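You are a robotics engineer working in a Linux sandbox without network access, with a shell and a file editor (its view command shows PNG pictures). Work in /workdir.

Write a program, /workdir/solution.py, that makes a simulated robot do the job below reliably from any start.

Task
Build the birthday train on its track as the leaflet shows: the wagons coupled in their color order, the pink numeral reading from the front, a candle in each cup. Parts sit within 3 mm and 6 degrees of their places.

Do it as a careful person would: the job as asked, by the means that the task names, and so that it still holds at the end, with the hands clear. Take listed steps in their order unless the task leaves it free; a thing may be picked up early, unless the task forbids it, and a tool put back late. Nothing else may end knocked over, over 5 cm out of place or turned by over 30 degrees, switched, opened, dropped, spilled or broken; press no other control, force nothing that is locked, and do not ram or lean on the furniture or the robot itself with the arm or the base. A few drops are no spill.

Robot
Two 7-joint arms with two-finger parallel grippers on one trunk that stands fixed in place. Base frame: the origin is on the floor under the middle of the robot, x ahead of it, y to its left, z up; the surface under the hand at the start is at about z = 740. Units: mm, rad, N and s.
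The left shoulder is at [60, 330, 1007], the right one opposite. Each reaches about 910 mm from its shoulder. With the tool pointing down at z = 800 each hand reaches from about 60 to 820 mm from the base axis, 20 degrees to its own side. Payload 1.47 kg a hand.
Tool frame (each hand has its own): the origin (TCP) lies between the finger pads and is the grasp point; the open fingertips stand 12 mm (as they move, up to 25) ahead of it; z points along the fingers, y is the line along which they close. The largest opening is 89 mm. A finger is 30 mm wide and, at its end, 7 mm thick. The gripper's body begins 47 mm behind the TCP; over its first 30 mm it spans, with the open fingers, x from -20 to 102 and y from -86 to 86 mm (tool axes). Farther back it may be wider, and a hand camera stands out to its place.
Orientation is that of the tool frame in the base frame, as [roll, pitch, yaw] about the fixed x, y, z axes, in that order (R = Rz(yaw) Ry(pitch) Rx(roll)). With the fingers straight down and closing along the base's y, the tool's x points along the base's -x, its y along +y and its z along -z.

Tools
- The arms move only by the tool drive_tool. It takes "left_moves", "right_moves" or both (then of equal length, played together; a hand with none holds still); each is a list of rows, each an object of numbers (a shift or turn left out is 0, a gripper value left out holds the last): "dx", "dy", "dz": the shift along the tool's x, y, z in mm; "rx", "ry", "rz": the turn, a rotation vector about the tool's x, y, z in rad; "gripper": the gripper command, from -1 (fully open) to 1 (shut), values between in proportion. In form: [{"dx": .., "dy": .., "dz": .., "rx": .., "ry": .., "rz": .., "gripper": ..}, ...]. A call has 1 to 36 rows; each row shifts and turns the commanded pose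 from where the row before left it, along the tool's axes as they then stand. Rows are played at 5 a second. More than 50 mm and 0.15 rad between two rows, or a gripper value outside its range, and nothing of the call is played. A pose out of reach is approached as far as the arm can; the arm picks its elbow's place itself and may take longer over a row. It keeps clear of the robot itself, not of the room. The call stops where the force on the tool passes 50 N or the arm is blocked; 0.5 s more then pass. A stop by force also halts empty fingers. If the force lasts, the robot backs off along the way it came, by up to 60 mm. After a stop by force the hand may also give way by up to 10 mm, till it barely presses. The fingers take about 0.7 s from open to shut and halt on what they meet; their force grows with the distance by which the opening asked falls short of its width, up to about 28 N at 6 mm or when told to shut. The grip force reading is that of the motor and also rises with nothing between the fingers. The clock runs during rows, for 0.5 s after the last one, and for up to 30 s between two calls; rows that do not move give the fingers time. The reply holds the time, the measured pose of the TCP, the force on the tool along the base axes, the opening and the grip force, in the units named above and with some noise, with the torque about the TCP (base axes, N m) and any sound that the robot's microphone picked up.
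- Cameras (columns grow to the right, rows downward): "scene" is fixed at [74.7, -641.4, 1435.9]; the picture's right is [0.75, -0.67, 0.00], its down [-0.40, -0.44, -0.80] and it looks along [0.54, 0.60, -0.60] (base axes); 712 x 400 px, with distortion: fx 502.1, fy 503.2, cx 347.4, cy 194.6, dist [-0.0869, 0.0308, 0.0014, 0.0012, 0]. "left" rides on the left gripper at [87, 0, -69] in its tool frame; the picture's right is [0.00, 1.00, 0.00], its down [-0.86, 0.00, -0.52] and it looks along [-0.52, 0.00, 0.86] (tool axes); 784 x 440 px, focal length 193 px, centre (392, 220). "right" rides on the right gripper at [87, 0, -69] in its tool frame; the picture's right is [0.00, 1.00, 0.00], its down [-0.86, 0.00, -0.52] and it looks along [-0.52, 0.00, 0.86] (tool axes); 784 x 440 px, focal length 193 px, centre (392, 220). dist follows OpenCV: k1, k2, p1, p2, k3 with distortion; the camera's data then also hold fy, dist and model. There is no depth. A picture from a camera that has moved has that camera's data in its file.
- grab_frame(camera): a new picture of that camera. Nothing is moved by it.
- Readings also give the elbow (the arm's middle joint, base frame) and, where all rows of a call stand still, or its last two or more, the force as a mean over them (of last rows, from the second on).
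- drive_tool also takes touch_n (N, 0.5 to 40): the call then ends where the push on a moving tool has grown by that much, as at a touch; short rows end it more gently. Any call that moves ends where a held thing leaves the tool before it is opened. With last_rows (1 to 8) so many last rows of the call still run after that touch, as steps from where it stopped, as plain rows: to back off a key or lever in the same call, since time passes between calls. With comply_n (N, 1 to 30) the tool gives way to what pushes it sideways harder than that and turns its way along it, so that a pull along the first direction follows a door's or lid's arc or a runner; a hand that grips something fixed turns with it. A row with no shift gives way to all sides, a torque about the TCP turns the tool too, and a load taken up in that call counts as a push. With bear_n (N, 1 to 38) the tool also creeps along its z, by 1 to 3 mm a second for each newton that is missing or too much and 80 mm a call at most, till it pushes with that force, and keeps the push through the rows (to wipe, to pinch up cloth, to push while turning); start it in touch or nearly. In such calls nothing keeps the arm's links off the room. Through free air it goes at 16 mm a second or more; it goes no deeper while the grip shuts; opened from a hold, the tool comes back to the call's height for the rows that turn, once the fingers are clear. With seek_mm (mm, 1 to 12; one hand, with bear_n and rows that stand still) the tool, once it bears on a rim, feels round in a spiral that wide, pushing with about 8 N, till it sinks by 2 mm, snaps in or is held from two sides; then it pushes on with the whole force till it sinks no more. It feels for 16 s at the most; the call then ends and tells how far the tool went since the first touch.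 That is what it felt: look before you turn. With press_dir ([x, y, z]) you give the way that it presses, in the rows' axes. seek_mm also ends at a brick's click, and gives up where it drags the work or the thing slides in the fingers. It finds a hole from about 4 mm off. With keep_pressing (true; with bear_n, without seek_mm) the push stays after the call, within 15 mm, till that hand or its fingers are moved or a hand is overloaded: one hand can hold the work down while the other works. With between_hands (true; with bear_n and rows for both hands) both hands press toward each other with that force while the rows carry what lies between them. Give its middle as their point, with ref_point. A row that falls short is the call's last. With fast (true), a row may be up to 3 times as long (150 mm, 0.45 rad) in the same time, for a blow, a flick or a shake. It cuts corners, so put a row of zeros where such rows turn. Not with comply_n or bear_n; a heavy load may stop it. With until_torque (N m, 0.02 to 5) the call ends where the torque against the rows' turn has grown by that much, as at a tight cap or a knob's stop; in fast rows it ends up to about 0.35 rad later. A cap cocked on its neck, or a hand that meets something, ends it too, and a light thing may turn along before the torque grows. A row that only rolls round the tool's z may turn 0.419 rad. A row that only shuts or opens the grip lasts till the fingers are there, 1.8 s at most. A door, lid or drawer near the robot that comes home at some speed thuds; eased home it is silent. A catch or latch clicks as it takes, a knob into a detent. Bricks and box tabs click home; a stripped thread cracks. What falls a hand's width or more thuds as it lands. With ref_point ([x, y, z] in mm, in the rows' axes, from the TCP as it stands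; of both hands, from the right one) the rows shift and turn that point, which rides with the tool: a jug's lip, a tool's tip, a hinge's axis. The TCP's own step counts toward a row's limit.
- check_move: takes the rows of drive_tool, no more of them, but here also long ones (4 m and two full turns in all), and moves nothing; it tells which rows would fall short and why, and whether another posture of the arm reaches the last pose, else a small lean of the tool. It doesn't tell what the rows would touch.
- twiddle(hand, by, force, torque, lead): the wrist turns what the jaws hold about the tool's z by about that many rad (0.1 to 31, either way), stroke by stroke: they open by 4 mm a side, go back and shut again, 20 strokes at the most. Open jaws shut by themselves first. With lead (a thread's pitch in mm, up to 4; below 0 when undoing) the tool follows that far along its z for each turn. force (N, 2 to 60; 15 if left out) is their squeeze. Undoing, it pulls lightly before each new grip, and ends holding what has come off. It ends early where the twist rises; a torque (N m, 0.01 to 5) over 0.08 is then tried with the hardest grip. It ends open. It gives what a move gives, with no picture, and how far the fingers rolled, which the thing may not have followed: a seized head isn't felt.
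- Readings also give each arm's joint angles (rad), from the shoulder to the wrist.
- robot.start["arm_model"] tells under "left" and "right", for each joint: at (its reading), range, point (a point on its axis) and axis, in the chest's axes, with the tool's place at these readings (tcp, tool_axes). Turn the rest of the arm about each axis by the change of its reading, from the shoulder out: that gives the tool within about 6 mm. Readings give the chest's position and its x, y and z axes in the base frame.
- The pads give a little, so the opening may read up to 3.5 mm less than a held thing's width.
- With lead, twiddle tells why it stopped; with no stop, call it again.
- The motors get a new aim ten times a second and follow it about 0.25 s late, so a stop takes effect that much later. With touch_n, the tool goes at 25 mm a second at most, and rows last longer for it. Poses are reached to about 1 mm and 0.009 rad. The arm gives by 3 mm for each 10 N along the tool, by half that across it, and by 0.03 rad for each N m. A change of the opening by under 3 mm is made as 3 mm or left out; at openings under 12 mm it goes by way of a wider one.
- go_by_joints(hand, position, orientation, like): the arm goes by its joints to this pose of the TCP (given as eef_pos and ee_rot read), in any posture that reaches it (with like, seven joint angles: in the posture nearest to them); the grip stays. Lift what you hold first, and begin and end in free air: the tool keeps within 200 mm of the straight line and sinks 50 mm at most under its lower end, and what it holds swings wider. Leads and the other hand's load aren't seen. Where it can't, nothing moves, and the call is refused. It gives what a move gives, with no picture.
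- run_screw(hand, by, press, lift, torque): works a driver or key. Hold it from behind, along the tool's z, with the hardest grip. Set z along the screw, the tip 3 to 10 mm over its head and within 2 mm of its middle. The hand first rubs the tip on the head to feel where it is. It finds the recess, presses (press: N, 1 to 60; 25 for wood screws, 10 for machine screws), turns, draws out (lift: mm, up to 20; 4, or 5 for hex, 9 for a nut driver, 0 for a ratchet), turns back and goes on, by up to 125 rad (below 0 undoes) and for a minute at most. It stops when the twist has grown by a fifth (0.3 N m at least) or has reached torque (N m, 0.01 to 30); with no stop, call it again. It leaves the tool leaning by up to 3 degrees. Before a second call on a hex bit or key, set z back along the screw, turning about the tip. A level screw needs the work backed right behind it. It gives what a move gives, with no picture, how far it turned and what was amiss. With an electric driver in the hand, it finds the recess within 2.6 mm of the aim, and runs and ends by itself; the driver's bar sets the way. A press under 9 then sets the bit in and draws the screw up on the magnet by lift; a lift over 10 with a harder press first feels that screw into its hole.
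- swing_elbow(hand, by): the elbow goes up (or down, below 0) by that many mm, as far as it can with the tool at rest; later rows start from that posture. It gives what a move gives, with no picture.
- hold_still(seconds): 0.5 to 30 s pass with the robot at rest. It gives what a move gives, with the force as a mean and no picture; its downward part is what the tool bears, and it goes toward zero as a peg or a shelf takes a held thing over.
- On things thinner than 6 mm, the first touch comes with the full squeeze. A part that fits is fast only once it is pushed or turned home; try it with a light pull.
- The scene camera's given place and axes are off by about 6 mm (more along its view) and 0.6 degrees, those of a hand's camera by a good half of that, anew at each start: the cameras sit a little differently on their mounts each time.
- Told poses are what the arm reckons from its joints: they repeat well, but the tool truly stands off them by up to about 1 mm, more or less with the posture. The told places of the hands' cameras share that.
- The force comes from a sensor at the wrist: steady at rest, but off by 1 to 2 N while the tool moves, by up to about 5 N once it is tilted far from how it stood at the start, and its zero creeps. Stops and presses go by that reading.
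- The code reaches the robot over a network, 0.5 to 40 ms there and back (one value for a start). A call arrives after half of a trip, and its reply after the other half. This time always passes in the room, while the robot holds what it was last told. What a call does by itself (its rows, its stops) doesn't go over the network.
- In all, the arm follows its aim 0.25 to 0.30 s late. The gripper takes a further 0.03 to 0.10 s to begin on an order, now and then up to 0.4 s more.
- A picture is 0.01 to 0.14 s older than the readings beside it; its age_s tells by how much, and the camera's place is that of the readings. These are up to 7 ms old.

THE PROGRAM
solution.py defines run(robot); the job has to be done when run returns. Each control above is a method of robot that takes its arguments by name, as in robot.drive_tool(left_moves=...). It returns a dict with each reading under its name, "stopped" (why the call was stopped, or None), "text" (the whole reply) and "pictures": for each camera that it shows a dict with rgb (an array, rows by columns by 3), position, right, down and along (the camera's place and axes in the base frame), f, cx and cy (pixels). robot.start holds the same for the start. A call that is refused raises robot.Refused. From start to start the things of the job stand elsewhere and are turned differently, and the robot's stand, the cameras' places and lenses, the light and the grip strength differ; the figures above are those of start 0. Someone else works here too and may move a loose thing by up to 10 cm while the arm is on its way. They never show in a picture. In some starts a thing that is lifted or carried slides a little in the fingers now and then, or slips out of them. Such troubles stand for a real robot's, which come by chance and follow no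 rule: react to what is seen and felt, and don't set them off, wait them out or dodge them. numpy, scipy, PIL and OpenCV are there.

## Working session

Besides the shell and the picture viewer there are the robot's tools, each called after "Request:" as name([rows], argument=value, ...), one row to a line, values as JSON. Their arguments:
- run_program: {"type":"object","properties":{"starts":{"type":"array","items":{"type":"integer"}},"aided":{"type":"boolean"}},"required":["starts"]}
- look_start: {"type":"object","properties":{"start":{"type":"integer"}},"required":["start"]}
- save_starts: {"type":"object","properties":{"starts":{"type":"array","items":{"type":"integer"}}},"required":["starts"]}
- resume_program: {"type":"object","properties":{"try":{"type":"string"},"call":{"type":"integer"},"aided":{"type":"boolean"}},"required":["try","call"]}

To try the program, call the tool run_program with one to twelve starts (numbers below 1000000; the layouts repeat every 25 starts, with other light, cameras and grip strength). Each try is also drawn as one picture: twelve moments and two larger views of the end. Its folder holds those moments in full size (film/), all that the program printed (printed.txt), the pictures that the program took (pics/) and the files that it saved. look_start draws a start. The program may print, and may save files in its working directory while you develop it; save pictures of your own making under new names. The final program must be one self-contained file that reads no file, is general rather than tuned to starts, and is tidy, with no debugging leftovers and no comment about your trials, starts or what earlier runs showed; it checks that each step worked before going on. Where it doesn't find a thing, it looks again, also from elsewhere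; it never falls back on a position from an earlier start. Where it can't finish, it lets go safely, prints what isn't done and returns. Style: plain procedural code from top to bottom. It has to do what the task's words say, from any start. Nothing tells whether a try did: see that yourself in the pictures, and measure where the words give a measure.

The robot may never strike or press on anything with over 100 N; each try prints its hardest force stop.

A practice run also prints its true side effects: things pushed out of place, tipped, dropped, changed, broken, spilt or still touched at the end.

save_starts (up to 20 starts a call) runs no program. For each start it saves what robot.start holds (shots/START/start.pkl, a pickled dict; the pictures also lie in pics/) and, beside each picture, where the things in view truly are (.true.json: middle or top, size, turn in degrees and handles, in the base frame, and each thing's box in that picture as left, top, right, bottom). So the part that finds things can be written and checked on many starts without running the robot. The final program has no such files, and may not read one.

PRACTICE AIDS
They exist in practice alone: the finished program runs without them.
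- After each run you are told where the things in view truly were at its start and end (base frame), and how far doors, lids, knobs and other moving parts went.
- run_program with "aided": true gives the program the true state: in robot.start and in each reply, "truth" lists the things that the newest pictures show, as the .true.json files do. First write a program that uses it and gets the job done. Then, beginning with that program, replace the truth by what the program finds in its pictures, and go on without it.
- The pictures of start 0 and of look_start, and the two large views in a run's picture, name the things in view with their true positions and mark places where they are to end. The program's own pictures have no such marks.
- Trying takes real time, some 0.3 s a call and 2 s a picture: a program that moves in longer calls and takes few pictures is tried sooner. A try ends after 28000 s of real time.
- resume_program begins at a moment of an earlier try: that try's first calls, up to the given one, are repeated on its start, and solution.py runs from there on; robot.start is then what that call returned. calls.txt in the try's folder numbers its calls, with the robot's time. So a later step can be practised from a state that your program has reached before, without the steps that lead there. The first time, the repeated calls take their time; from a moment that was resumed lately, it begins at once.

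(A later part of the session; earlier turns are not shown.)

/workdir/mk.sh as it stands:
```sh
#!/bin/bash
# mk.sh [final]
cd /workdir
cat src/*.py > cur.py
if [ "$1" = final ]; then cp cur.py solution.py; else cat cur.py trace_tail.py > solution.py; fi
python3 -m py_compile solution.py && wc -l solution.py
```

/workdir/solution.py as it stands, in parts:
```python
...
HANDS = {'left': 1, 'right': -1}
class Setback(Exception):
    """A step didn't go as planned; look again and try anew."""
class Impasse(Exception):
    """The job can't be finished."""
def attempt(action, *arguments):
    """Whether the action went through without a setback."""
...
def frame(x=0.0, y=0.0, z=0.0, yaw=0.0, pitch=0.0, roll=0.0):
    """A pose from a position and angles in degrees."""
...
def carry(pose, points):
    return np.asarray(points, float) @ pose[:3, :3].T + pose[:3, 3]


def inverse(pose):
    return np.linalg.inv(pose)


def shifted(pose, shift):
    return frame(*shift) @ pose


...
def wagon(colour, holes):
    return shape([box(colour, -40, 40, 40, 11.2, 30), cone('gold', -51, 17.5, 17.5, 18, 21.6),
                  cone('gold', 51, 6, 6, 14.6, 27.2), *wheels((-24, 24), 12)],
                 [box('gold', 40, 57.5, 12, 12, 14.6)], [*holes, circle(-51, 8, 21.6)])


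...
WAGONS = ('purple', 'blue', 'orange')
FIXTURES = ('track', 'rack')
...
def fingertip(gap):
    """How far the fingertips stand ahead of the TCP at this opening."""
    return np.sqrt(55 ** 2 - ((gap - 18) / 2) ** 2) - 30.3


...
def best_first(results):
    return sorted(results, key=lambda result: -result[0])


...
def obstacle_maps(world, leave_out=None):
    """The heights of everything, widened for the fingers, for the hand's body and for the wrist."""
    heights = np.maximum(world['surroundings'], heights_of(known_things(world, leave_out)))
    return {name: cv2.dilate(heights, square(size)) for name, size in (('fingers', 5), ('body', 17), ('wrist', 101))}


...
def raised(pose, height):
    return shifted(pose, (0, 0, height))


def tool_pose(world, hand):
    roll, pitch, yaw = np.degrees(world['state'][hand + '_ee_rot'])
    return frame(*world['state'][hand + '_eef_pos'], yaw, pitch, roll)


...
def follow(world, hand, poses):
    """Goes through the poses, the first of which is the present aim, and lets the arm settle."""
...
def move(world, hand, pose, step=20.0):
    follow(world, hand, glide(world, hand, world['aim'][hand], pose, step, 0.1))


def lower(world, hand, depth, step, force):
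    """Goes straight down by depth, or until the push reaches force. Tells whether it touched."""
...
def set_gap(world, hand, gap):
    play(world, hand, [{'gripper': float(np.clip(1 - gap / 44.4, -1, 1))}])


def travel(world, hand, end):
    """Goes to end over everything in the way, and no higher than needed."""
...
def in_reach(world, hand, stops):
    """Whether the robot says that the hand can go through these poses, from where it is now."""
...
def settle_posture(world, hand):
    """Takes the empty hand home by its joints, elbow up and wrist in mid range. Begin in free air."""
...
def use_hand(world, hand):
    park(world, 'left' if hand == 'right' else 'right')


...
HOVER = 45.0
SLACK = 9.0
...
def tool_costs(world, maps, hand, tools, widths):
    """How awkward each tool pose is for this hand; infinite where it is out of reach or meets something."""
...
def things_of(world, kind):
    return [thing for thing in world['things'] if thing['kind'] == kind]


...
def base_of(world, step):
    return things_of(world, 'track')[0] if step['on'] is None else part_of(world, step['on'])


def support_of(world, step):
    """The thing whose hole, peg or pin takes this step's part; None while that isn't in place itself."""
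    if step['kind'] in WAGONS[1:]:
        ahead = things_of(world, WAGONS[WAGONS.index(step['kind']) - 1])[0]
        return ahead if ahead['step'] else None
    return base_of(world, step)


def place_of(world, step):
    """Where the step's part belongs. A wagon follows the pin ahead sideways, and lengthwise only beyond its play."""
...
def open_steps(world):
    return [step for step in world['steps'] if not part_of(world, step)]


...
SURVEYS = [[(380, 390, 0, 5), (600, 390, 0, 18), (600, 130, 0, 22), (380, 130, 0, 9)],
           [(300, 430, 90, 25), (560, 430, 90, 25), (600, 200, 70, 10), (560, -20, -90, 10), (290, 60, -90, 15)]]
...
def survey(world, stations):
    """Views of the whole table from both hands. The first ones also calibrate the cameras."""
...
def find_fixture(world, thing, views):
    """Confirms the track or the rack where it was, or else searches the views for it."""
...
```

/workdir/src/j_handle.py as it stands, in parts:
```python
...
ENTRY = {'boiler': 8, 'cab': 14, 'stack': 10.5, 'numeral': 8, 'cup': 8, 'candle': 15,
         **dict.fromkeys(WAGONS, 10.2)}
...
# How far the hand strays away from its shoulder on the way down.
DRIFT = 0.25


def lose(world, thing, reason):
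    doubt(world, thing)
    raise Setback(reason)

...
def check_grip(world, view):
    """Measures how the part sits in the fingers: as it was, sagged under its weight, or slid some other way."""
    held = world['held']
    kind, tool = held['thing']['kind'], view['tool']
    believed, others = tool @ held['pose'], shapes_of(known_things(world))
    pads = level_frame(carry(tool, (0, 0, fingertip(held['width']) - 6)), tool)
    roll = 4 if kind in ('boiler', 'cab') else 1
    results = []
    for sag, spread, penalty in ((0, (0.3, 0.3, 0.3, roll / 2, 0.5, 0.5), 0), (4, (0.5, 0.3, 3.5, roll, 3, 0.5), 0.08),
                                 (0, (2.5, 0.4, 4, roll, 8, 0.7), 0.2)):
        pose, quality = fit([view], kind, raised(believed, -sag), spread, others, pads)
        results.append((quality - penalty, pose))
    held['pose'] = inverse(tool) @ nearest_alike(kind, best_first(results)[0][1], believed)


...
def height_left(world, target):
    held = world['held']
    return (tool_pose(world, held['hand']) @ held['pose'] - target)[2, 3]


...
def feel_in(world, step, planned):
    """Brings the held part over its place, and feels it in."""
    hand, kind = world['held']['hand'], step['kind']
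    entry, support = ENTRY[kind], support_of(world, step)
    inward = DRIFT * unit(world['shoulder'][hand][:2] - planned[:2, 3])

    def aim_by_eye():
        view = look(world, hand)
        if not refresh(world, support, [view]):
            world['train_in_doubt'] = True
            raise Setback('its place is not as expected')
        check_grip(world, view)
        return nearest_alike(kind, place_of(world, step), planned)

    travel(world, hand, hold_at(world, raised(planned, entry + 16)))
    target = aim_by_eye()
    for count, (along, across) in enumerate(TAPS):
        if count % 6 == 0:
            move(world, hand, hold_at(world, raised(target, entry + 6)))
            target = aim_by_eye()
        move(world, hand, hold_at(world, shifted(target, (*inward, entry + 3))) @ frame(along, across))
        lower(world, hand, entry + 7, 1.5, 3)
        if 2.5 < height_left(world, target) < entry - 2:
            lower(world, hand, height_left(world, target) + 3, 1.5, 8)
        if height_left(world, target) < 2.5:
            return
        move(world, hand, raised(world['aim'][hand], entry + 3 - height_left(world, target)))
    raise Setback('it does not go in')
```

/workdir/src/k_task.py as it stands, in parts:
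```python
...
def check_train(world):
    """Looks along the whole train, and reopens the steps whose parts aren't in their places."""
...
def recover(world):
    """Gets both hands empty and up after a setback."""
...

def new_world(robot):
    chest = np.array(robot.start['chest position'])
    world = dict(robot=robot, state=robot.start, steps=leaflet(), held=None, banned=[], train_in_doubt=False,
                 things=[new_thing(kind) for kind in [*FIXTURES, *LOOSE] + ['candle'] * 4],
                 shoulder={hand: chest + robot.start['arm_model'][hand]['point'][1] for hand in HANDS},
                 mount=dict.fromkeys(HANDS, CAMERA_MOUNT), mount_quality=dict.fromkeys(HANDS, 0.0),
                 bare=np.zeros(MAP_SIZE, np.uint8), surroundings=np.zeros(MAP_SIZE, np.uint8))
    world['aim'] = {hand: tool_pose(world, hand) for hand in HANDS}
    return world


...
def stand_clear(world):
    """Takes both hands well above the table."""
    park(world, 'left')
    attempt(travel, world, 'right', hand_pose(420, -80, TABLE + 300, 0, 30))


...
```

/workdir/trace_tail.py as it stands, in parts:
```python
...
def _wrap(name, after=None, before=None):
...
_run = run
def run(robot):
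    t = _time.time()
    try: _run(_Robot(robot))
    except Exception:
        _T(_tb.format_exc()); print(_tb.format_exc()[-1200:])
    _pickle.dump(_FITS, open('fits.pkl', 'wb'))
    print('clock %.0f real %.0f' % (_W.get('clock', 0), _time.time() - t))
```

```bash
cd /workdir && ls runs | tail -30 && grep -n "candle 3" runs/022_start56/trace.txt | head; awk '/========== candle 3/{f=1} f{print}' runs/022_start56/trace.txt | cut -c1-200 | head -90
```

```text
018_start4
018_start6
018_start7
018_start9
019_start10
019_start11
019_start19
019_start22
019_start24
019_start25
019_start27
019_start3
019_start30
019_start33
019_start37
019_start39
020_start5
021_start52
022_start52
022_start54
022_start55
022_start56
022_start57
022_start58
022_start59
022_start63
022_start65
022_start66
022_start68
022_start71
931:  521.4 work_on ========== candle 3
1232:  688.5 work_on ========== candle 3
1273:  702.8 work_on ========== candle 3
  521.4 work_on ========== candle 3
  521.4   plan_transfer candle right final=True w12 take(725.3 -303.0 812.9 | y34.6 p0.0 r180.0) give(537.9 -130.2 846.3 | y-91.1 p0.0 r-180.0) [0.3s]
  521.4    #321 check: every row is in reach
  521.4 pick_up 
  527.5    #322 right 25 rows  -> [ 725.3 -303.   857.6] gap 20.8 F [0.3 0.8 0.1] 
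  528.5    #323 right 1 rows 0.14414414414414412 -> [ 725.3 -303.   857.6] gap 37.6 F [0.2 0.6 0. ] 
  528.5    #324 grab_frame {'camera': 'right'}
  528.5   make_view v91 (725.3 -303.0 857.6 | y34.6 p0.1 r179.9) [0.1s]
  528.5     fit303 rack v[91] q0.91 (723.3 -278.1 740.1 | y94.6 p0.0 r0.0) moved(0.0 -0.1 0.1) 0.0deg
  528.5     fit304 candle v[91] q1.00 (725.3 -303.0 746.1 | y34.6 p0.0 r0.0) moved(-0.0 0.1 -0.0) 0.0deg TRUE err(1.3 -1.0 0.6) yaw -86.0
  529.5    #325 right 2 rows  -> [ 724.9 -303.7  845.6] gap 37.6 F [ 0.2  0.5 -0.5] 
  531.9    #326 right 9 rows {'touch_n': 5} -> [ 725.2 -302.8  811.8] gap 37.6 F [0.5 0.1 0.1] 
  531.9   lower False (33.0, 4, 5) [0.0s]
  531.9    #327 grab_frame {'camera': 'right'}
  531.9   make_view v92 (725.2 -302.8 811.8 | y34.6 p0.2 r179.9) [0.1s]
  531.9     fit305 rack v[92] q0.77 (723.2 -278.1 740.2 | y94.6 p0.0 r0.0) moved(-0.1 0.0 0.2) 0.0deg
  531.9     fit306 candle v[92] q0.95 (725.2 -303.0 746.2 | y34.6 p0.0 r0.0) moved(0.0 -0.0 -0.0) 0.0deg TRUE err(1.2 -1.0 0.7) yaw -86.0
  531.9     fit307 rack v[91, 92] q0.81 (723.2 -278.1 740.2 | y94.6 p0.0 r0.0) moved(0.1 -0.0 0.2) 0.0deg
  531.9     fit308 candle v[91, 92] q0.97 (725.2 -303.0 746.2 | y34.6 p0.0 r0.0) moved(-0.0 0.0 -0.0) 0.0deg TRUE err(1.2 -1.0 0.7) yaw -86.0
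  533.3    #328 right 1 rows 1.0 -> [ 725.2 -302.8  811.7] gap 12.0 F [0.6 0.2 0.2] 
  533.3 feel_in 
  538.9    #329 right 25 rows  -> [ 537.3 -130.5  875.2] gap 12.0 F [ 0.   0.  -0.4] 
  538.9    #330 grab_frame {'camera': 'right'}
  538.9   make_view v93 (537.3 -130.5 875.2 | y-91.0 p0.0 r-179.9) [0.1s]
  538.9     fit309 track v[93] q0.61 (542.3 165.5 740.1 | y-90.9 p-0.0 r0.1) moved(-0.7 0.0 0.1) 0.0deg TRUE err(-0.2 -1.5 -27.9) yaw -91.0
  538.9     fit310 orange v[93] q0.75 (537.3 -152.8 752.4 | y-90.7 p-0.2 r0.2) moved(0.1 0.4 0.2) 0.3deg TRUE err(0.3 0.4 0.3) yaw -91.0
  538.9     fit311 cup v[93] q0.86 (537.2 -130.4 774.3 | y-90.8 p0.7 r0.3) moved(-0.2 -0.6 -0.0) 0.0deg TRUE err(0.2 -0.5 0.3) yaw 157.0
  538.9     fit312 candle v[93] q0.92 (537.5 -130.5 809.8 | y-91.0 p-0.1 r0.1) moved(0.1 0.1 0.1) 0.1deg TRUE err(0.4 -0.5 0.3) yaw 149.0
  538.9     fit313 candle v[93] q0.89 (537.5 -130.9 810.5 | y-91.0 p-0.3 r0.2) moved(0.1 -0.2 4.8) 0.2deg TRUE err(0.4 -0.7 1.0) yaw 149.0
  538.9     fit314 candle v[93] q1.00 (537.3 -133.9 815.4 | y-91.0 p-2.2 r0.0) moved(-0.1 -3.2 5.7) 2.0deg TRUE err(0.3 -2.5 5.9) yaw 149.0
  540.0    #331 right 2 rows  -> [ 537.1 -130.8  864.6] gap 12.0 F [ 0.3  0.2 -0.2] 
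  540.0    #332 grab_frame {'camera': 'right'}
  540.0   make_view v94 (537.1 -130.8 864.6 | y-91.0 p0.0 r-179.9) [0.1s]
  540.0     fit315 track v[94] q0.61 (542.7 165.5 739.9 | y-90.9 p-0.0 r0.1) moved(0.4 -0.0 -0.1) 0.0deg TRUE err(0.1 -1.5 -28.1) yaw -91.0
  540.0     fit316 orange v[94] q0.78 (537.2 -153.6 752.1 | y-90.9 p-0.2 r0.2) moved(-0.4 -0.7 0.1) 0.1deg TRUE err(0.1 -0.4 0.0) yaw -91.0
  540.0     fit317 cup v[94] q0.72 (537.4 -130.3 774.1 | y-90.8 p0.7 r0.3) moved(0.3 0.8 0.1) 0.0deg TRUE err(0.4 -0.4 0.1) yaw 157.0
  540.0     fit318 candle v[94] q0.74 (537.2 -130.9 799.2 | y-91.0 p-0.1 r0.2) moved(-0.1 -0.0 0.0) 0.1deg TRUE err(0.1 -0.8 0.7) yaw 149.0
  540.0     fit319 candle v[94] q0.75 (537.2 -130.8 799.1 | y-91.0 p0.1 r0.1) moved(-0.1 0.1 3.9) 0.2deg TRUE err(0.1 -0.8 0.6) yaw 149.0
  540.0     fit320 candle v[94] q0.96 (537.1 -133.0 802.7 | y-91.0 p-0.5 r-0.0) moved(-0.2 -2.1 3.5) 0.4deg TRUE err(0.1 -2.7 4.2) yaw 149.0
  541.2    #333 right 2 rows  -> [ 537.3 -128.3  859.2] gap 12.0 F [0.3 0.4 1. ] 
  542.4    #334 right 15 rows {'touch_n': 3} -> [ 537.5 -128.2  859.2] gap 12.0 F [0.  0.4 0.5] stopped in row 3 (right hand): the force on the tool changed by as much as was asked; the commanded pose
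  542.4   lower True (22, 1.5, 3) [0.0s]
  542.4   height_left 18.2 [0.0s]
  542.4   height_left 18.2 [0.0s]
  542.4   height_left 18.2 [0.0s]
  543.3    #335 right 2 rows  -> [ 537.4 -128.4  859.2] gap 12.0 F [ 0.   0.4 -0.1] 
  544.3    #336 right 2 rows  -> [ 536.4 -129.   859.4] gap 12.0 F [ 0.3  0.2 -0.6] 
  547.3    #337 right 15 rows {'touch_n': 3} -> [ 536.8 -128.6  844.3] gap 12.0 F [0.3 0.  0. ] stopped in row 12 (right hand): the force on the tool changed by as much as was asked; the commanded pos
  547.3   lower True (22, 1.5, 3) [0.0s]
  547.3   height_left 3.3 [0.0s]
  547.3   height_left 3.3 [0.0s]
  548.9    #338 right 5 rows {'touch_n': 8} -> [ 537.  -128.6  844.3] gap 12.0 F [ 0.1 -0.1  0.1] stopped in row 5 (right hand): the force on the tool changed by as much as was asked; the commanded po
  548.9   lower True (np.float64(6.267460962985751), 1.5, 8) [0.0s]
  548.9   height_left 3.3 [0.0s]
  548.9   height_left 3.3 [0.0s]
  549.8    #339 right 2 rows  -> [ 536.4 -128.8  859. ] gap 12.0 F [ 0.6 -0.2 -0.3] 
  550.8    #340 right 2 rows  -> [ 536.9 -129.6  858.8] gap 12.0 F [ 0.1  0.1 -0.1] 
  553.7    #341 right 15 rows {'touch_n': 3} -> [ 537.  -129.3  844.4] gap 12.0 F [ 0.  -0.1  0.7] stopped in row 12 (right hand): the force on the tool changed by as much as was asked; the commanded 
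  553.7   lower True (22, 1.5, 3) [0.0s]
  553.7   height_left 3.4 [0.0s]
  553.7   height_left 3.4 [0.0s]
  555.3    #342 right 5 rows {'touch_n': 8} -> [ 537.3 -129.2  844.4] gap 12.0 F [0.  0.1 0.8] stopped in row 5 (right hand): the force on the tool changed by as much as was asked; the commanded pose 
  555.3   lower True (np.float64(6.360179724758382), 1.5, 8) [0.0s]
  555.3   height_left 3.4 [0.0s]
  555.3   height_left 3.4 [0.0s]
  556.3    #343 right 2 rows  -> [ 536.9 -129.5  858.7] gap 12.0 F [ 0.   0.5 -0.1] 
  557.2    #344 right 2 rows  -> [ 537.1 -127.7  858.8] gap 12.0 F [0.5 0.3 0. ] 
  560.1    #345 right 15 rows {'touch_n': 3} -> [ 537.2 -128.8  844.5] gap 12.0 F [0.4 0.1 0.5] stopped in row 12 (right hand): the force on the tool changed by as much as was asked; the commanded pos
  560.1   lower True (22, 1.5, 3) [0.0s]
  560.1   height_left 3.5 [0.0s]
  560.1   height_left 3.5 [0.0s]
  561.6    #346 right 5 rows {'touch_n': 8} -> [ 537.5 -128.7  844.5] gap 12.0 F [ 0.4 -0.3  0.5] stopped in row 5 (right hand): the force on the tool changed by as much as was asked; the commanded po
  561.6   lower True (np.float64(6.4601797247584045), 1.5, 8) [0.0s]
  561.6   height_left 3.5 [0.0s]
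  561.6   height_left 3.5 [0.0s]
  562.6    #347 right 2 rows  -> [ 537.2 -128.   858.3] gap 12.0 F [-0.2  0.4 -0.5] 
  563.6    #348 right 2 rows  -> [ 536.4 -128.4  858.6] gap 12.0 F [ 0.1  0.5 -0.4] 
  566.5    #349 right 15 rows {'touch_n': 3} -> [ 537.  -128.3  844.4] gap 12.0 F [ 0.4  0.  -0.1] stopped in row 12 (right hand): the force on the tool changed by as much as was asked; the commanded 
  566.5   lower True (22, 1.5, 3) [0.0s]
  566.5   height_left 3.4 [0.0s]
  566.5   height_left 3.4 [0.0s]
  568.1    #350 right 5 rows {'touch_n': 8} -> [ 537.3 -128.2  844.4] gap 12.0 F [0.4 0.1 0.3] stopped in row 5 (right hand): the force on the tool changed by as much as was asked; the commanded pose 
  568.1   lower True (np.float64(6.3808842330330435), 1.5, 8) [0.0s]
  568.1   height_left 3.4 [0.0s]
  568.1   height_left 3.4 [0.0s]
  569.1    #351 right 2 rows  -> [ 536.8 -128.4  858.5] gap 12.0 F [ 0.3  0.2 -0.4] 
  570.0    #352 right 2 rows  -> [ 538.3 -128.8  858.5] gap 12.0 F [ 0.3  0.5 -0.4] 
  573.0    #353 right 15 rows {'touch_n': 3} -> [ 538.3 -128.6  844.4] gap 12.0 F [ 0.2 -0.1 -0.1] stopped in row 12 (right hand): the force on the tool changed by as much as was asked; the commanded 
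  573.0   lower True (22, 1.5, 3) [0.0s]
  573.0   height_left 3.4 [0.0s]
```

```bash
cd /workdir && cat endstat.py wagstat.py replay.py t_grip.py | head -200
```

```text
import sys, glob, pickle, numpy as np
NOM={'engine boiler':[-186.0],'smoke stack':[-199.3],'engine cab':[-132],'purple wagon':[-51.2],'blue wagon':[50.8],'orange wagon':[152.8],'number four':[-50],
     'candle cup':[30,74,132,176],'birthday candle':[30,74,132,176]}
allE={}
for run in sorted(sum((glob.glob(f'/workdir/runs/{n}_start*') for n in sys.argv[1].split(',')),[])):
    F=pickle.load(open(run+'/fits.pkl','rb'))
    yaws=[np.arctan2(f['result'][0][1,0],f['result'][0][0,0]) for f in F if f['kind']=='track' and 'guess' in f and f['result'][1]>0.6]
    a=np.angle(np.exp(1j*np.array(yaws)).mean()); ax=np.array([np.cos(a),np.sin(a)]); ay=np.array([-ax[1],ax[0]])
    last={}
    for f in sorted(glob.glob(run+'/view*.pkl'))[-6:]:
        T=pickle.load(open(f,'rb'))['truth']
        tr=[t for t in T if t['name']=='train track']
        if not tr: continue
        tr=tr[0]
        for t in T:
            if t['name'] in NOM:
                d=np.array(t['centre'][:2])-tr['centre'][:2]; i=np.argmin(abs(d@ax-np.array(NOM[t['name']])))
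                last[t['name'],i]=(d@ax-NOM[t['name']][i],d@ay)
    for k,e in last.items(): allE.setdefault(k,[]).append(e)
    w=max(last,key=lambda k:np.hypot(*last[k]))
    print(run.split('/')[-1],'yaw %.1f/%.0f'%(np.degrees(a),tr['yaw']),len(last),'worst',w[0],w[1],np.round(last[w],1))
for k in sorted(allE): e=np.array(allE[k]); print(k[0],k[1],len(e),'mean',e.mean(0).round(2),'sd',e.std(0).round(2),'max',np.hypot(*e.T).max().round(1))
import sys, glob, pickle, numpy as np
for run in sorted(glob.glob(f'/workdir/runs/{sys.argv[1]}_start*'), key=lambda r: int(r.split('start')[-1])):
    hist={}; tr=None
    for f in sorted(glob.glob(run+'/view*.pkl')):
        T={t['name']:t for t in pickle.load(open(f,'rb'))['truth'] or []}
        tr=T.get('train track',tr)
        if not tr: continue
        a=np.radians(tr['yaw']); ax=np.array([np.cos(a),np.sin(a)])
        for i,k in enumerate(('purple','blue','orange')):
            t=T.get(k+' wagon')
            if t and abs(t['centre'][2]-767)<1.1:
                e=round(float((np.array(t['centre'][:2])-tr['centre'][:2])@ax-(-51+102*i)))
                h=hist.setdefault(k,[])
                if not h or h[-1][1]!=e: h.append((int(f[-7:-4]),e))
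    print(run.split('start')[-1], ' | '.join(k[0]+' '+' '.join(f'{e:+d}@{v}' for v,e in h[:7]) for k,h in hist.items()))
"""Offline access to a traced run."""
import pickle, glob
from dev import *
def load_view(run, i):
    d = pickle.load(open(f'/workdir/runs/{run}/view{i:03d}.pkl', 'rb'))
    v = make_view(dict(rgb=cv2.imdecode(d['png'], 1), f=d['f'], cx=d['cx'], cy=d['cy']), d['tool'], d['mount'], d['gap'])
    v['truth'] = d['truth']; v['id'] = i
    return v
def load_fits(run): return pickle.load(open(f'/workdir/runs/{run}/fits.pkl', 'rb'))
def others_of(rec): return [(SHAPES[k], p) for k, p in rec['others']]
def P(p):
    e = Rotation.from_matrix(p[:3, :3]).as_euler('xyz', degrees=True)
    return '(%.1f %.1f %.1f | y%.1f p%.1f r%.1f)' % (*p[:3, 3], e[2], e[1], e[0])
def crop_at(v, X, half=40, size=300, items=(), gain=1.4):
    """crop round 3D point X (half width in mm), with outlines of items [(kind, pose)]"""
    c = project(v, np.array(X, float)); depth = (np.array(X) - v['pose'][:3, 3]) @ v['pose'][:3, 2]
    s = size / (2 * half * v['f'] / depth)
    M = np.array([[s, 0, size / 2 - s * c[0]], [0, s, size / 2 - s * c[1]]])
    im = cv2.warpAffine(np.clip(v['rgb'][:, :, ::-1] * gain, 0, 255).astype(np.uint8), M, (size, size), flags=cv2.INTER_CUBIC)
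    for (k, p), col in zip(items, [(0, 255, 0), (0, 0, 255), (255, 255, 0)] * 9):
        pts = seen_edges(v, SHAPES[k], p, [])[0]
        for q in project(v, pts) @ M[:, :2].T + M[:, 2]: cv2.circle(im, tuple(np.rint(q).astype(int)), 0, col, 2)
    return im
import sys, collections
from replay import *
S=collections.defaultdict(list)
for run in sorted(os.path.basename(r) for r in glob.glob(f'/workdir/runs/{sys.argv[1]}_start*')):
    F=load_fits(run)
    for n,f in enumerate(F):
        if f.get('about') is None or f['kind']=='track' or f['spread'][0]>0.35: continue
        kind=f['kind']; v=load_view(run,f['views'][0])
        ts=[t for t in v['truth'] or [] if NAME.get(t['name'])==kind]
        if not ts: continue
        off={'boiler':(-2.5,0,27)}.get(kind,SHAPES[kind]['middle'])
        t=min(ts,key=lambda t:length(carry(f['guess'],off)-t['centre']))
        e0=carry(f['guess'],off)-t['centre']
        if length(e0)>15: continue
        width={'boiler':32,'cab':40,'stack':25,'cup':22,'candle':12,'numeral':12}.get(kind,40)
        th=dict(kind=kind); w=dict(held=dict(thing=th,pose=inverse(v['tool'])@f['guess'],width=width),things=[dict(kind=k,pose=p) for k,p in f['others']])
        log=[]; _f=cur.fit
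        def ff(*a): r=_f(*a); log.append(r); return r
        cur.fit=ff; check_grip(w,v); cur.fit=_f
        p=v['tool']@w['held']['pose']; e=carry(p,off)-t['centre']
        sc=[q-pen for (_,q),pen in zip(log,(0,.08,.2))]; k=int(np.argmax(sc))
        S[kind].append((k,length(e0),length(e)))
        if k or length(e0)>3: print(run,n,kind,'pick',k,'q',[round(q,2) for _,q in log],'before',e0.round(1),'after',e.round(1),'tilt %.1f true %s'%(np.degrees(np.arccos(min(1,p[2,2]))),t['tilt']))
for k,r in S.items(): r=np.array(r); print(k,len(r),np.bincount(r[:,0].astype(int),minlength=3),r[:,1:].mean(0).round(2),r[:,1:].max(0).round(1))
```

```bash
cd /workdir && ./mk.sh && cat dev.py | head -30; export OMP_NUM_THREADS=1; (python3 t_grip.py 022 > /tmp/g22.txt 2>&1 &) ; python3 t_grip.py 019 > /tmp/g19.txt 2>&1; python3 t_grip.py 018 > /tmp/g18.txt 2>&1; cat /tmp/g18.txt /tmp/g19.txt /tmp/g22.txt | cut -c1-170
```

```text
1801 solution.py
import sys, pickle, glob, time, importlib.util, os
def build(out='/workdir/cur.py'):
    open(out,'w').write(''.join(open(f).read() for f in sorted(glob.glob('/workdir/src/*.py'))))
build()
from cur import *
import cur
from vt import tile
def tool_of(p):
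    st=p['state']; h=p['hand']; r,pi,y=np.degrees(st[h+'_ee_rot']); return frame(*st[h+'_eef_pos'],y,pi,r)
NAME={'train track':'track','engine boiler':'boiler','smoke stack':'stack','engine cab':'cab','purple wagon':'purple','blue wagon':'blue','orange wagon':'orange','number four':'numeral','candle cup':'cup','birthday candle':'candle'}
def truth_poses(T):
    out=[]
    for t in T:
        k=NAME.get(t['name'])
        if k is None: continue
        dx={'track':-165,'purple':1.2,'blue':1.2,'orange':1.2,'boiler':2.5}.get(k,0)
        out.append((k,frame(*t['centre'][:2],746 if k=='candle' else 740,t['yaw'])@frame(dx)))
    c=np.array([P[:3,3] for k,P in out if k=='candle']); d=c[-1]-c[0]
    if len(c)==4: out.append(('rack',frame(*c.mean(0)[:2],740,np.degrees(np.arctan2(d[1],d[0])))))
    return out
STARTS=(0,2,5,8,9,11,13,15,16,19,22,23)
XS=pickle.load(open('/workdir/grip_cam.pkl','rb'))[1]
def mount_of(s,h):
    x=XS[s,h]; M=CAMERA_MOUNT.copy(); M[:3,3]+=x[:3]; M[:3,:3]=M[:3,:3]@Rotation.from_rotvec(x[3:]/100).as_matrix(); return M
def survey_of(s):
    D=pickle.load(open(f'/workdir/runs/012_start{s}/log.pkl','rb'))
    return [make_view(p,tool_of(p),mount_of(s,p['hand']),88.8) for p in D['survey']],truth_poses(D['truth']),D
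def img(v): return np.clip(v['rgb'][:,:,::-1],0,255).astype(np.uint8)
018_start15 258 candle pick 1 q [0.86, 0.99, 1.0] before [-0.7 -2.8 -0.6] after [-0.2 -2.3 -1.1] tilt 1.8 true 2
018_start16 59 purple pick 0 q [0.32, 0.32, 0.36] before [ -1.1  -1.8 -10.6] after [ -1.   -1.7 -10.4] tilt 0.2 true 27
018_start16 208 candle pick 1 q [0.67, 0.93, 0.85] before [-0.6 -0.4 -1.5] after [-0.6  0.1 -1.8] tilt 1.8 true 0
018_start18 33 cab pick 1 q [0.83, 0.96, 0.85] before [ 0.3  0.6 -1.2] after [ 0.4  0.3 -0.8] tilt 0.1 true 1
018_start18 214 candle pick 1 q [0.67, 0.83, 0.92] before [-1.   5.5  1.2] after [-0.8  4.7 -2.5] tilt 2.5 true 2
018_start18 220 candle pick 0 q [0.76, 0.75, 0.85] before [-0.1  4.4 -3.3] after [-0.1  4.4 -3.3] tilt 0.2 true 4
018_start18 226 candle pick 0 q [0.82, 0.81, 0.89] before [ 0.4  4.8 -2.7] after [ 0.4  4.7 -2.7] tilt 0.3 true 3
018_start22 161 cup pick 1 q [0.71, 0.81, 0.84] before [ 0.2  1.  -0.2] after [ 0.2  0.9 -0.1] tilt 0.7 true 0
018_start7 236 candle pick 1 q [0.79, 0.96, 0.81] before [-0.4  0.1 -0.9] after [-0.3 -0.1 -1.3] tilt 0.3 true 1
018_start9 258 candle pick 1 q [0.78, 0.94, 0.88] before [ 0.3  0.7 -0.8] after [ 0.4  0.9 -2. ] tilt 0.9 true 1
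boiler 25 [25  0  0] [0.76 0.75] [1.5 1.6]
cab 24 [23  1  0] [1.34 1.16] [2.1 1.9]
stack 24 [24  0  0] [1.26 1.27] [2.6 2.6]
purple 25 [25  0  0] [1.6  1.59] [10.9 10.6]
blue 24 [24  0  0] [1.2  1.16] [2.3 2.3]
orange 24 [24  0  0] [1.01 1.  ] [2.3 2.1]
numeral 26 [26  0  0] [0.96 0.92] [1.6 1.5]
cup 96 [95  1  0] [0.86 0.86] [1.8 1.8]
candle 97 [92  5  0] [1.3 1.3] [5.7 5.5]
019_start10 60 purple pick 1 q [0.22, 0.85, 0.84] before [ 0.3 -0.2  4.4] after [ 0.3  0.6 -0.5] tilt 0.5 true 0
019_start19 60 purple pick 1 q [0.32, 0.92, 0.9] before [-0.2  0.2  5.3] after [-0.1  0.6 -0.5] tilt 0.5 true 0
019_start22 27 boiler pick 1 q [0.65, 0.74, 0.75] before [-0.8  1.1 -0.8] after [-0.5  0.1 -0.2] tilt 0.9 true 0
019_start25 298 candle pick 1 q [0.84, 0.93, 0.94] before [-0.3  1.6 -1. ] after [-0.2  2.  -2.3] tilt 1.1 true 1
019_start27 264 candle pick 1 q [0.87, 0.98, 0.93] before [-0.7  1.2 -1.4] after [-0.6  1.4 -2. ] tilt 0.6 true 0
019_start33 29 cab pick 1 q [0.74, 0.96, 0.88] before [ 0.4  0.3 -0.7] after [0.6 0.  0.1] tilt 1.2 true 0
019_start37 37 cab pick 1 q [0.59, 0.74, 0.82] before [-0.2 -0.8 -2.1] after [-0.  -1.2 -0.6] tilt 1.5 true 0
boiler 24 [23  1  0] [0.85 0.76] [1.6 1.4]
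cab 24 [22  2  0] [1.37 1.19] [2.4 1.9]
stack 24 [24  0  0] [1.31 1.37] [2.6 2.6]
purple 24 [22  2  0] [1.49 1.15] [5.3 2.5]
blue 24 [24  0  0] [1.32 1.24] [2.3 2.3]
orange 24 [24  0  0] [1.11 1.13] [2.2 2.2]
numeral 31 [31  0  0] [1.2  1.16] [2.6 2.4]
cup 96 [96  0  0] [0.97 0.96] [2.9 2.9]
candle 244 [242   2   0] [1.26 1.27] [2.7 3. ]
022_start52 212 candle pick 1 q [0.75, 0.95, 0.87] before [-0.5  0.4  1.2] after [-0.7  0.7 -3.1] tilt 0.2 true 0
022_start55 125 orange pick 1 q [0.63, 0.93, 0.94] before [0.7 0.1 2.5] after [-0.3  0.1 -0.5] tilt 4.5 true 4
022_start56 50 cab pick 1 q [0.74, 0.91, 0.94] before [-0.2  0.7 -1. ] after [-0.2  0.3 -0.7] tilt 1.8 true 0
022_start56 191 cup pick 2 q [0.54, 0.56, 0.83] before [1.1 0.2 0. ] after [ 1.  -1.4  1.9] tilt 0.2 true 0
022_start56 318 candle pick 2 q [0.74, 0.75, 0.96] before [ 0.2 -0.8  0.7] after [ 0.1 -2.7  4.2] tilt 0.5 true 0
022_start56 324 candle pick 0 q [0.95, 0.93, 0.96] before [ 0.9 -2.3  3.9] after [ 0.9 -2.3  3.9] tilt 0.3 true 0
022_start56 330 candle pick 0 q [1.0, 1.0, 1.0] before [ 0.6 -2.6  4.2] after [ 0.6 -2.7  4.2] tilt 0.1 true 0
022_start56 336 candle pick 0 q [0.93, 0.86, 0.85] before [ 0.2 -2.6  3.7] after [ 0.1 -2.7  3.7] tilt 0.2 true 0
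022_start56 339 candle pick 1 q [0.83, 1.0, 0.97] before [ 0.7 -2.3  3.9] after [ 0.7 -1.8  1.7] tilt 2.1 true 1
022_start57 29 cab pick 1 q [0.47, 0.96, 0.94] before [0.7 0.1 3.2] after [ 0.7 -0.6  0.2] tilt 1.5 true 0
022_start58 256 candle pick 1 q [0.85, 1.0, 0.86] before [ 1.1 -2.3  0.1] after [ 0.7 -1.9  0.6] tilt 1.8 true 0
022_start63 130 cup pick 1 q [0.74, 0.83, 0.74] before [0.2 0.4 0.3] after [0.3 0.6 0.5] tilt 1.2 true 0
022_start66 29 cab pick 1 q [0.81, 0.99, 0.94] before [ 0.1  0.4 -2.5] after [ 0.2  0.6 -2. ] tilt 2.1 true 0
022_start66 216 candle pick 1 q [0.8, 0.9, 0.87] before [-0.8  0.9  1. ] after [-0.7  0.6 -0.1] tilt 0.5 true 0
022_start68 29 cab pick 1 q [0.76, 0.89, 0.97] before [ 0.   1.7 -1.9] after [ 0.3  0.4 -1. ] tilt 1.9 true 0
022_start68 236 candle pick 1 q [0.81, 0.89, 0.93] before [ 0.   0.2 -1. ] after [-0.1  0.6 -1.8] tilt 1.2 true 0
022_start71 16 boiler pick 1 q [0.71, 0.8, 0.83] before [-0.5  1.1 -0.7] after [-0.2  0.4 -0.4] tilt 1.1 true 0
022_start71 29 cab pick 1 q [0.67, 0.83, 0.88] before [ 0.2  0.1 -2.8] after [ 0.1 -0.3 -0.8] tilt 1.5 true 0
boiler 27 [26  1  0] [0.88 0.83] [2.9 2.6]
cab 24 [19  5  0] [1.5  1.17] [3.2 2.1]
stack 24 [24  0  0] [1.45 1.47] [2.1 2.2]
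purple 24 [24  0  0] [1.12 1.09] [1.8 1.7]
blue 24 [24  0  0] [1.2  1.15] [1.9 1.9]
orange 24 [23  1  0] [1.05 0.95] [2.5 1.9]
numeral 25 [25  0  0] [1.07 1.04] [2.1 2. ]
cup 98 [96  1  1] [0.87 0.9 ] [1.9 2.6]
candle 264 [258   5   1] [1.   1.02] [5. 5.]
```

```bash
cd /workdir && export OMP_NUM_THREADS=1 && python3 endstat.py 019,022; python3 wagstat.py 022; cat t_end.py
```

```text
019_start10 yaw -89.2/-89 15 worst smoke stack 0 [1.3 0.8]
019_start11 yaw -89.9/-90 15 worst candle cup 0 [1.  0.9]
019_start19 yaw -89.6/-90 15 worst birthday candle 2 [-1.  2.]
019_start22 yaw -84.0/-84 15 worst candle cup 3 [2.1 1.4]
019_start24 yaw -91.7/-92 15 worst birthday candle 1 [-0.   2.2]
019_start25 yaw -89.9/-90 15 worst candle cup 1 [1.  0.9]
019_start27 yaw -92.0/-92 15 worst blue wagon 0 [2.2 0.9]
019_start3 yaw -90.1/-90 15 worst birthday candle 3 [-0.   2.5]
019_start30 yaw -178.4/-178 15 worst birthday candle 1 [-2. -0.]
019_start33 yaw -89.2/-89 15 worst birthday candle 0 [1.  2.5]
019_start37 yaw -89.9/-90 15 worst blue wagon 0 [ 2.2 -0.1]
019_start39 yaw -89.6/-90 15 worst birthday candle 0 [-1.   1.8]
022_start52 yaw -92.1/-92 15 worst purple wagon 0 [ 1.2 -0.9]
022_start54 yaw -99.0/-99 15 worst purple wagon 0 [1.6 0.2]
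022_start55 yaw -178.6/-179 15 worst birthday candle 3 [-1.  -1.3]
022_start56 yaw -91.0/-91 15 worst candle cup 2 [-5.  -1.8]
022_start57 yaw -96.6/-97 15 worst blue wagon 0 [1.5 0. ]
022_start58 yaw -89.2/-89 15 worst candle cup 3 [-1.   1.6]
022_start59 yaw -93.8/-94 15 worst candle cup 0 [-2.   0.9]
022_start63 yaw -90.0/-90 15 worst candle cup 3 [-2.   0.9]
022_start65 yaw -102.6/-103 15 worst candle cup 3 [-1.6 -0.9]
022_start66 yaw -91.5/-92 15 worst candle cup 1 [-1.9 -1.1]
022_start68 yaw -86.0/-86 15 worst candle cup 3 [-1.6 -0.3]
022_start71 yaw -91.5/-91 15 worst number four 0 [0.9 1.7]
birthday candle 0 24 mean [-0.17  0.55] sd [1.09 0.92] max 3.3
birthday candle 1 24 mean [-0.25  0.6 ] sd [1.23 0.71] max 3.1
birthday candle 2 24 mean [-0.42  0.46] sd [1.39 1.  ] max 5.3
birthday candle 3 24 mean [-0.49  0.35] sd [1.49 0.96] max 5.1
blue wagon 0 24 mean [0.48 0.28] sd [1.05 0.52] max 2.4
candle cup 0 24 mean [-0.15  0.59] sd [1.12 0.67] max 3.0
candle cup 1 24 mean [-0.29  0.4 ] sd [1.08 0.75] max 3.1
candle cup 2 24 mean [-0.4   0.42] sd [1.33 0.87] max 5.3
candle cup 3 24 mean [-0.49  0.39] sd [1.32 0.83] max 4.1
engine boiler 0 24 mean [0.15 0.11] sd [0.52 0.4 ] max 1.3
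engine cab 0 24 mean [-0.18 -0.07] sd [0.33 0.45] max 1.4
number four 0 24 mean [0.13 0.21] sd [0.71 0.48] max 2.0
orange wagon 0 24 mean [0.07 0.36] sd [1.19 0.71] max 4.0
purple wagon 0 24 mean [0.54 0.16] sd [0.85 0.39] max 2.3
smoke stack 0 24 mean [0.52 0.25] sd [0.59 0.62] max 1.6
52 p +1@32 | b +1@37 +0@91 | o +0@42
54 p +1@28 | b +1@33 | o +1@38
55 p +0@36 | b +0@41 | o +0@46
56 p +1@37 -1@96 | b +1@42 +0@67 -2@96 | o +1@47 -1@95 -3@96 -4@111
57 p +1@27 | b +0@32 +1@47 | o +1@37
58 p -1@27 | b -1@32 | o -1@37 +0@85
59 p -1@27 | b -1@32 -2@47 | o -1@37
63 p +0@31 | b +0@36 | o +0@41 -1@66
65 p +1@27 | b +1@32 +0@37 | o +0@37 -1@62
66 p +0@32 | b -1@37 | o +0@42 -1@87
68 p +1@27 | b +0@32 | o -1@37
71 p +1@27 | b +1@32 | o +1@37
from replay import *
R=[]; ims=[]
for run in sorted(glob.glob('runs/019_start*')+glob.glob('runs/022_start*')):
    run=run.split('/')[1]; F=[f for f in load_fits(run) if 'guess' in f]
    fo=[f for f in F if f['kind']=='orange'][-1]; ft=[f for f in F if f['kind']=='track'][-1]
    V=[load_view(run,i) for i in fo['views']]; T={t['name']:t for t in V[-1]['truth']}
    tr=ft['result'][0]; ax=tr[:2,0]; o=fo['result'][0]
    true=(np.array(T['orange wagon']['centre'][:2])-T['train track']['centre'][:2])@ax-153.3
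    p,q=fit(V,'track',tr,(2,1,0.7,.05,.05,.3),others_of(ft),tr)
    e=[(inverse(x)@o)[0,3]-318 for x in (tr,p)]
    R.append([x-true for x in e]); print(run,'true %.1f'%true,'frozen %.1f free %.1f'%tuple(e),end=' | ')
    if len(ims)<6: ims+=[crop_at(v,carry(tr,(380,0,14)),60,330,[('track',tr)]) for v in V]
R=np.array(R); print('\n',R.mean(0),R.std(0),abs(R).max(0))
cv2.imwrite('view/a.png',np.vstack([np.hstack(ims[:3]),np.hstack(ims[3:])]))
```

```bash
cd /workdir && python3 - <<'EOF'
import re
p='src/j_handle.py'; s=open(p).read()
s=s.replace("(0, (2.5, 0.4, 4, roll, 8, 0.7), 0.2)):","(0, (2.5, 0.4, 4, roll, 8, 0.7), 0.35)):")
s=s.replace('''    """Brings the held part over its place, and feels it in."""
    hand, kind = world['held']['hand'], step['kind']
    entry, support = ENTRY[kind], support_of(world, step)
''','''    """Brings the held part over its place, and feels it in: till it is home, or keeps stopping well past the rim."""
    hand, kind = world['held']['hand'], step['kind']
    entry, support, deep_stops = ENTRY[kind], support_of(world, step), 0
''')
s=s.replace('''            lower(world, hand, height_left(world, target) + 3, 1.5, 8)
        if height_left(world, target) < 2.5:
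            return
''','''            lower(world, hand, height_left(world, target) + 3, 1.5, 8)
            deep_stops += 1
        if height_left(world, target) < 2.5 or deep_stops == 3:
            return
''')
s+='''

def stray(wagon):
    """How far a wagon stands behind its place on the track, through the play in all couplings ahead of it."""
    return carry(inverse(wagon['parent']['pose'] @ wagon['step']['offset']), wagon['pose'][:3, 3])[0]


def true_up(world, wagon):
    """Rolls the last wagon to its place by its coupling pin. The others follow."""
    maps, widths = obstacle_maps(world, wagon), np.full(len(PIN_GRASPS), PIN_WIDTH)
    tools = wagon['pose'] @ PIN_GRASPS
    options = [(-cost, hand, tool) for hand in HANDS
               for cost, tool in zip(tool_costs(world, maps, hand, tools, widths), tools) if np.isfinite(cost)]
    for _, hand, tool in best_first(options):
        use_hand(world, hand)
        if in_reach(world, hand, [raised(tool, HOVER), tool]):
            break
    else:
        raise Setback('its pin is out of reach')
    travel(world, hand, raised(tool, HOVER))
    set_gap(world, hand, PIN_WIDTH + SLACK)
    if not lower(world, hand, HOVER, 4, 5):
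        set_gap(world, hand, 0)
        rearward = wagon['pose'][:3, 0]
        goal = tool_pose(world, hand)[:3, 3] @ rearward - stray(wagon)
        for _ in range(2):
            left = goal - tool_pose(world, hand)[:3, 3] @ rearward
            attempt(move, world, hand, shifted(world['aim'][hand], left * rearward))
        set_gap(world, hand, PIN_WIDTH + SLACK)
    move(world, hand, raised(world['aim'][hand], HOVER), 12)
'''
s=s.replace('''DRIFT = 0.25
''','''DRIFT = 0.25
# The tool's poses in a wagon's frame at which the pads take its coupling pin.
PIN_WIDTH = 6
PIN_GRASPS = np.array([frame(58.5, 0, 17.5, 0, lean) @ frame(yaw=flip, roll=180) @ frame(z=-fingertip(PIN_WIDTH))
                       for lean in (0, 20, 35) for flip in (0, 180)])
''')
open(p,'w').write(s)

p='src/k_task.py'; s=open(p).read()
s=s.replace('''def new_world(robot):''','''def finish(world):
    """Looks the train over and mends what is amiss, until all is in place."""
    last = things_of(world, WAGONS[-1])[0]
    for _ in range(4):
        check_train(world)
        if open_steps(world):
            build(world)
        elif abs(stray(last)) < 1.8:
            return
        elif not attempt(true_up, world, last):
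            recover(world)
    raise Impasse('the train does not pass the last check')


def new_world(robot):''')
i=s.index('def run(robot):')
s=s[:i]+'''def run(robot):
    world = new_world(robot)
    try:
        begin(world)
        build(world)
        finish(world)
        print('The train is built.')
    except (Impasse, Setback, robot.Refused) as trouble:
        print('Giving up:', trouble)
        print('Not done:', ', '.join([step['name'] for step in open_steps(world)] + ['the last check']))
        recover(world)
    stand_clear(world)
'''
open(p,'w').write(s)
EOF
cat >> trace_tail.py <<'EOF'
_wrap('stray', lambda r, *a: '%.1f' % r)
_wrap('true_up', before=lambda *a: '')
EOF
cat > end_tail.py <<'EOF'

# dev: start from a finished train
def build(world, _build=build):
    if world.setdefault('dev', 0): return _build(world)
    world['dev'] = 1
    for step in world['steps']:
        thing = next(t for t in things_of(world, step['kind']) if t['step'] is None)
        thing.update(pose=place_of(world, step), parent=base_of(world, step), step=step, lead=None)
def begin(world):
    for hand in HANDS: settle_posture(world, hand)
    views = survey(world, SURVEYS[0])
    for kind in FIXTURES: find_fixture(world, things_of(world, kind)[0], views)
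EOF
./mk.sh && cat end_tail.py >> solution.py && tail -5 runs/022_start56/calls.txt
```

```text
1848 solution.py
492 800.5 s drive_tool
493 800.5 s grab_frame
494 805.8 s drive_tool
495 805.8 s grab_frame
496 814.7 s drive_tool
```

Request:
resume_program(try="runs/022_start56", call=496, aided=true)

```text
start 56: the program ran to its end; ended at 978 s after 71 calls; force stops 0; side effects: none; picture: runs/023_start56/film.png
truly, at the start (base frame, mm): train track middle [540.0, 2.0, 768.0], turned -91.0 degrees; engine boiler middle [512.0, 300.0, 767.0], turned -116.0 degrees; smoke stack middle [336.0, 222.0, 755.0], turned -44.0 degrees; engine cab middle [633.0, 21.0, 763.0], turned 43.0 degrees; purple wagon middle [655.0, 158.0, 755.0], turned -99.0 degrees; blue wagon middle [788.0, 347.0, 755.0], turned 47.0 degrees; orange wagon middle [741.0, 167.0, 755.0], turned -95.0 degrees; number four middle [376.0, -129.0, 772.0], turned 173.0 degrees; candle cup middle [662.0, -85.0, 750.0], turned -127.0 degrees; birthday candle middle [717.0, -203.0, 781.0], turned -86.0 degrees; candle cup middle [664.0, -228.0, 750.0], turned 54.0 degrees; birthday candle middle [721.0, -252.0, 781.0], turned -86.0 degrees; candle cup middle [550.0, -322.0, 750.0], turned -111.0 degrees; birthday candle middle [724.0, -302.0, 781.0], turned -86.0 degrees; candle cup middle [561.0, -402.0, 750.0], turned -52.0 degrees; birthday candle middle [728.0, -352.0, 781.0], turned -86.0 degrees
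truly, at the end (base frame, mm): train track middle [540.0, 2.0, 768.0], turned -91.0 degrees; engine boiler middle [543.0, 187.0, 801.0], turned -91.0 degrees; smoke stack middle [543.0, 200.0, 832.0], turned -120.0 degrees; engine cab middle [542.0, 134.0, 805.0], turned -1.0 degrees; purple wagon middle [541.0, 54.0, 767.0], turned -91.0 degrees; blue wagon middle [539.0, -47.0, 767.0], turned -92.0 degrees; orange wagon middle [537.0, -151.0, 767.0], turned -90.0 degrees; number four middle [541.0, 53.0, 806.0], turned -91.0 degrees; candle cup middle [539.0, -26.0, 784.0], turned -175.0 degrees; birthday candle middle [539.0, -25.0, 814.0], turned -137.0 degrees; candle cup middle [538.0, -70.0, 784.0], turned -23.0 degrees; birthday candle middle [537.0, -70.0, 814.0], turned 149.0 degrees; candle cup middle [536.0, -129.0, 784.0], turned 164.0 degrees; birthday candle middle [537.0, -129.0, 814.0], turned 16.0 degrees; candle cup middle [537.0, -173.0, 784.0], turned 173.0 degrees; birthday candle middle [537.0, -173.0, 814.0], turned 150.0 degrees
The train is built.
clock 978 real 170
```

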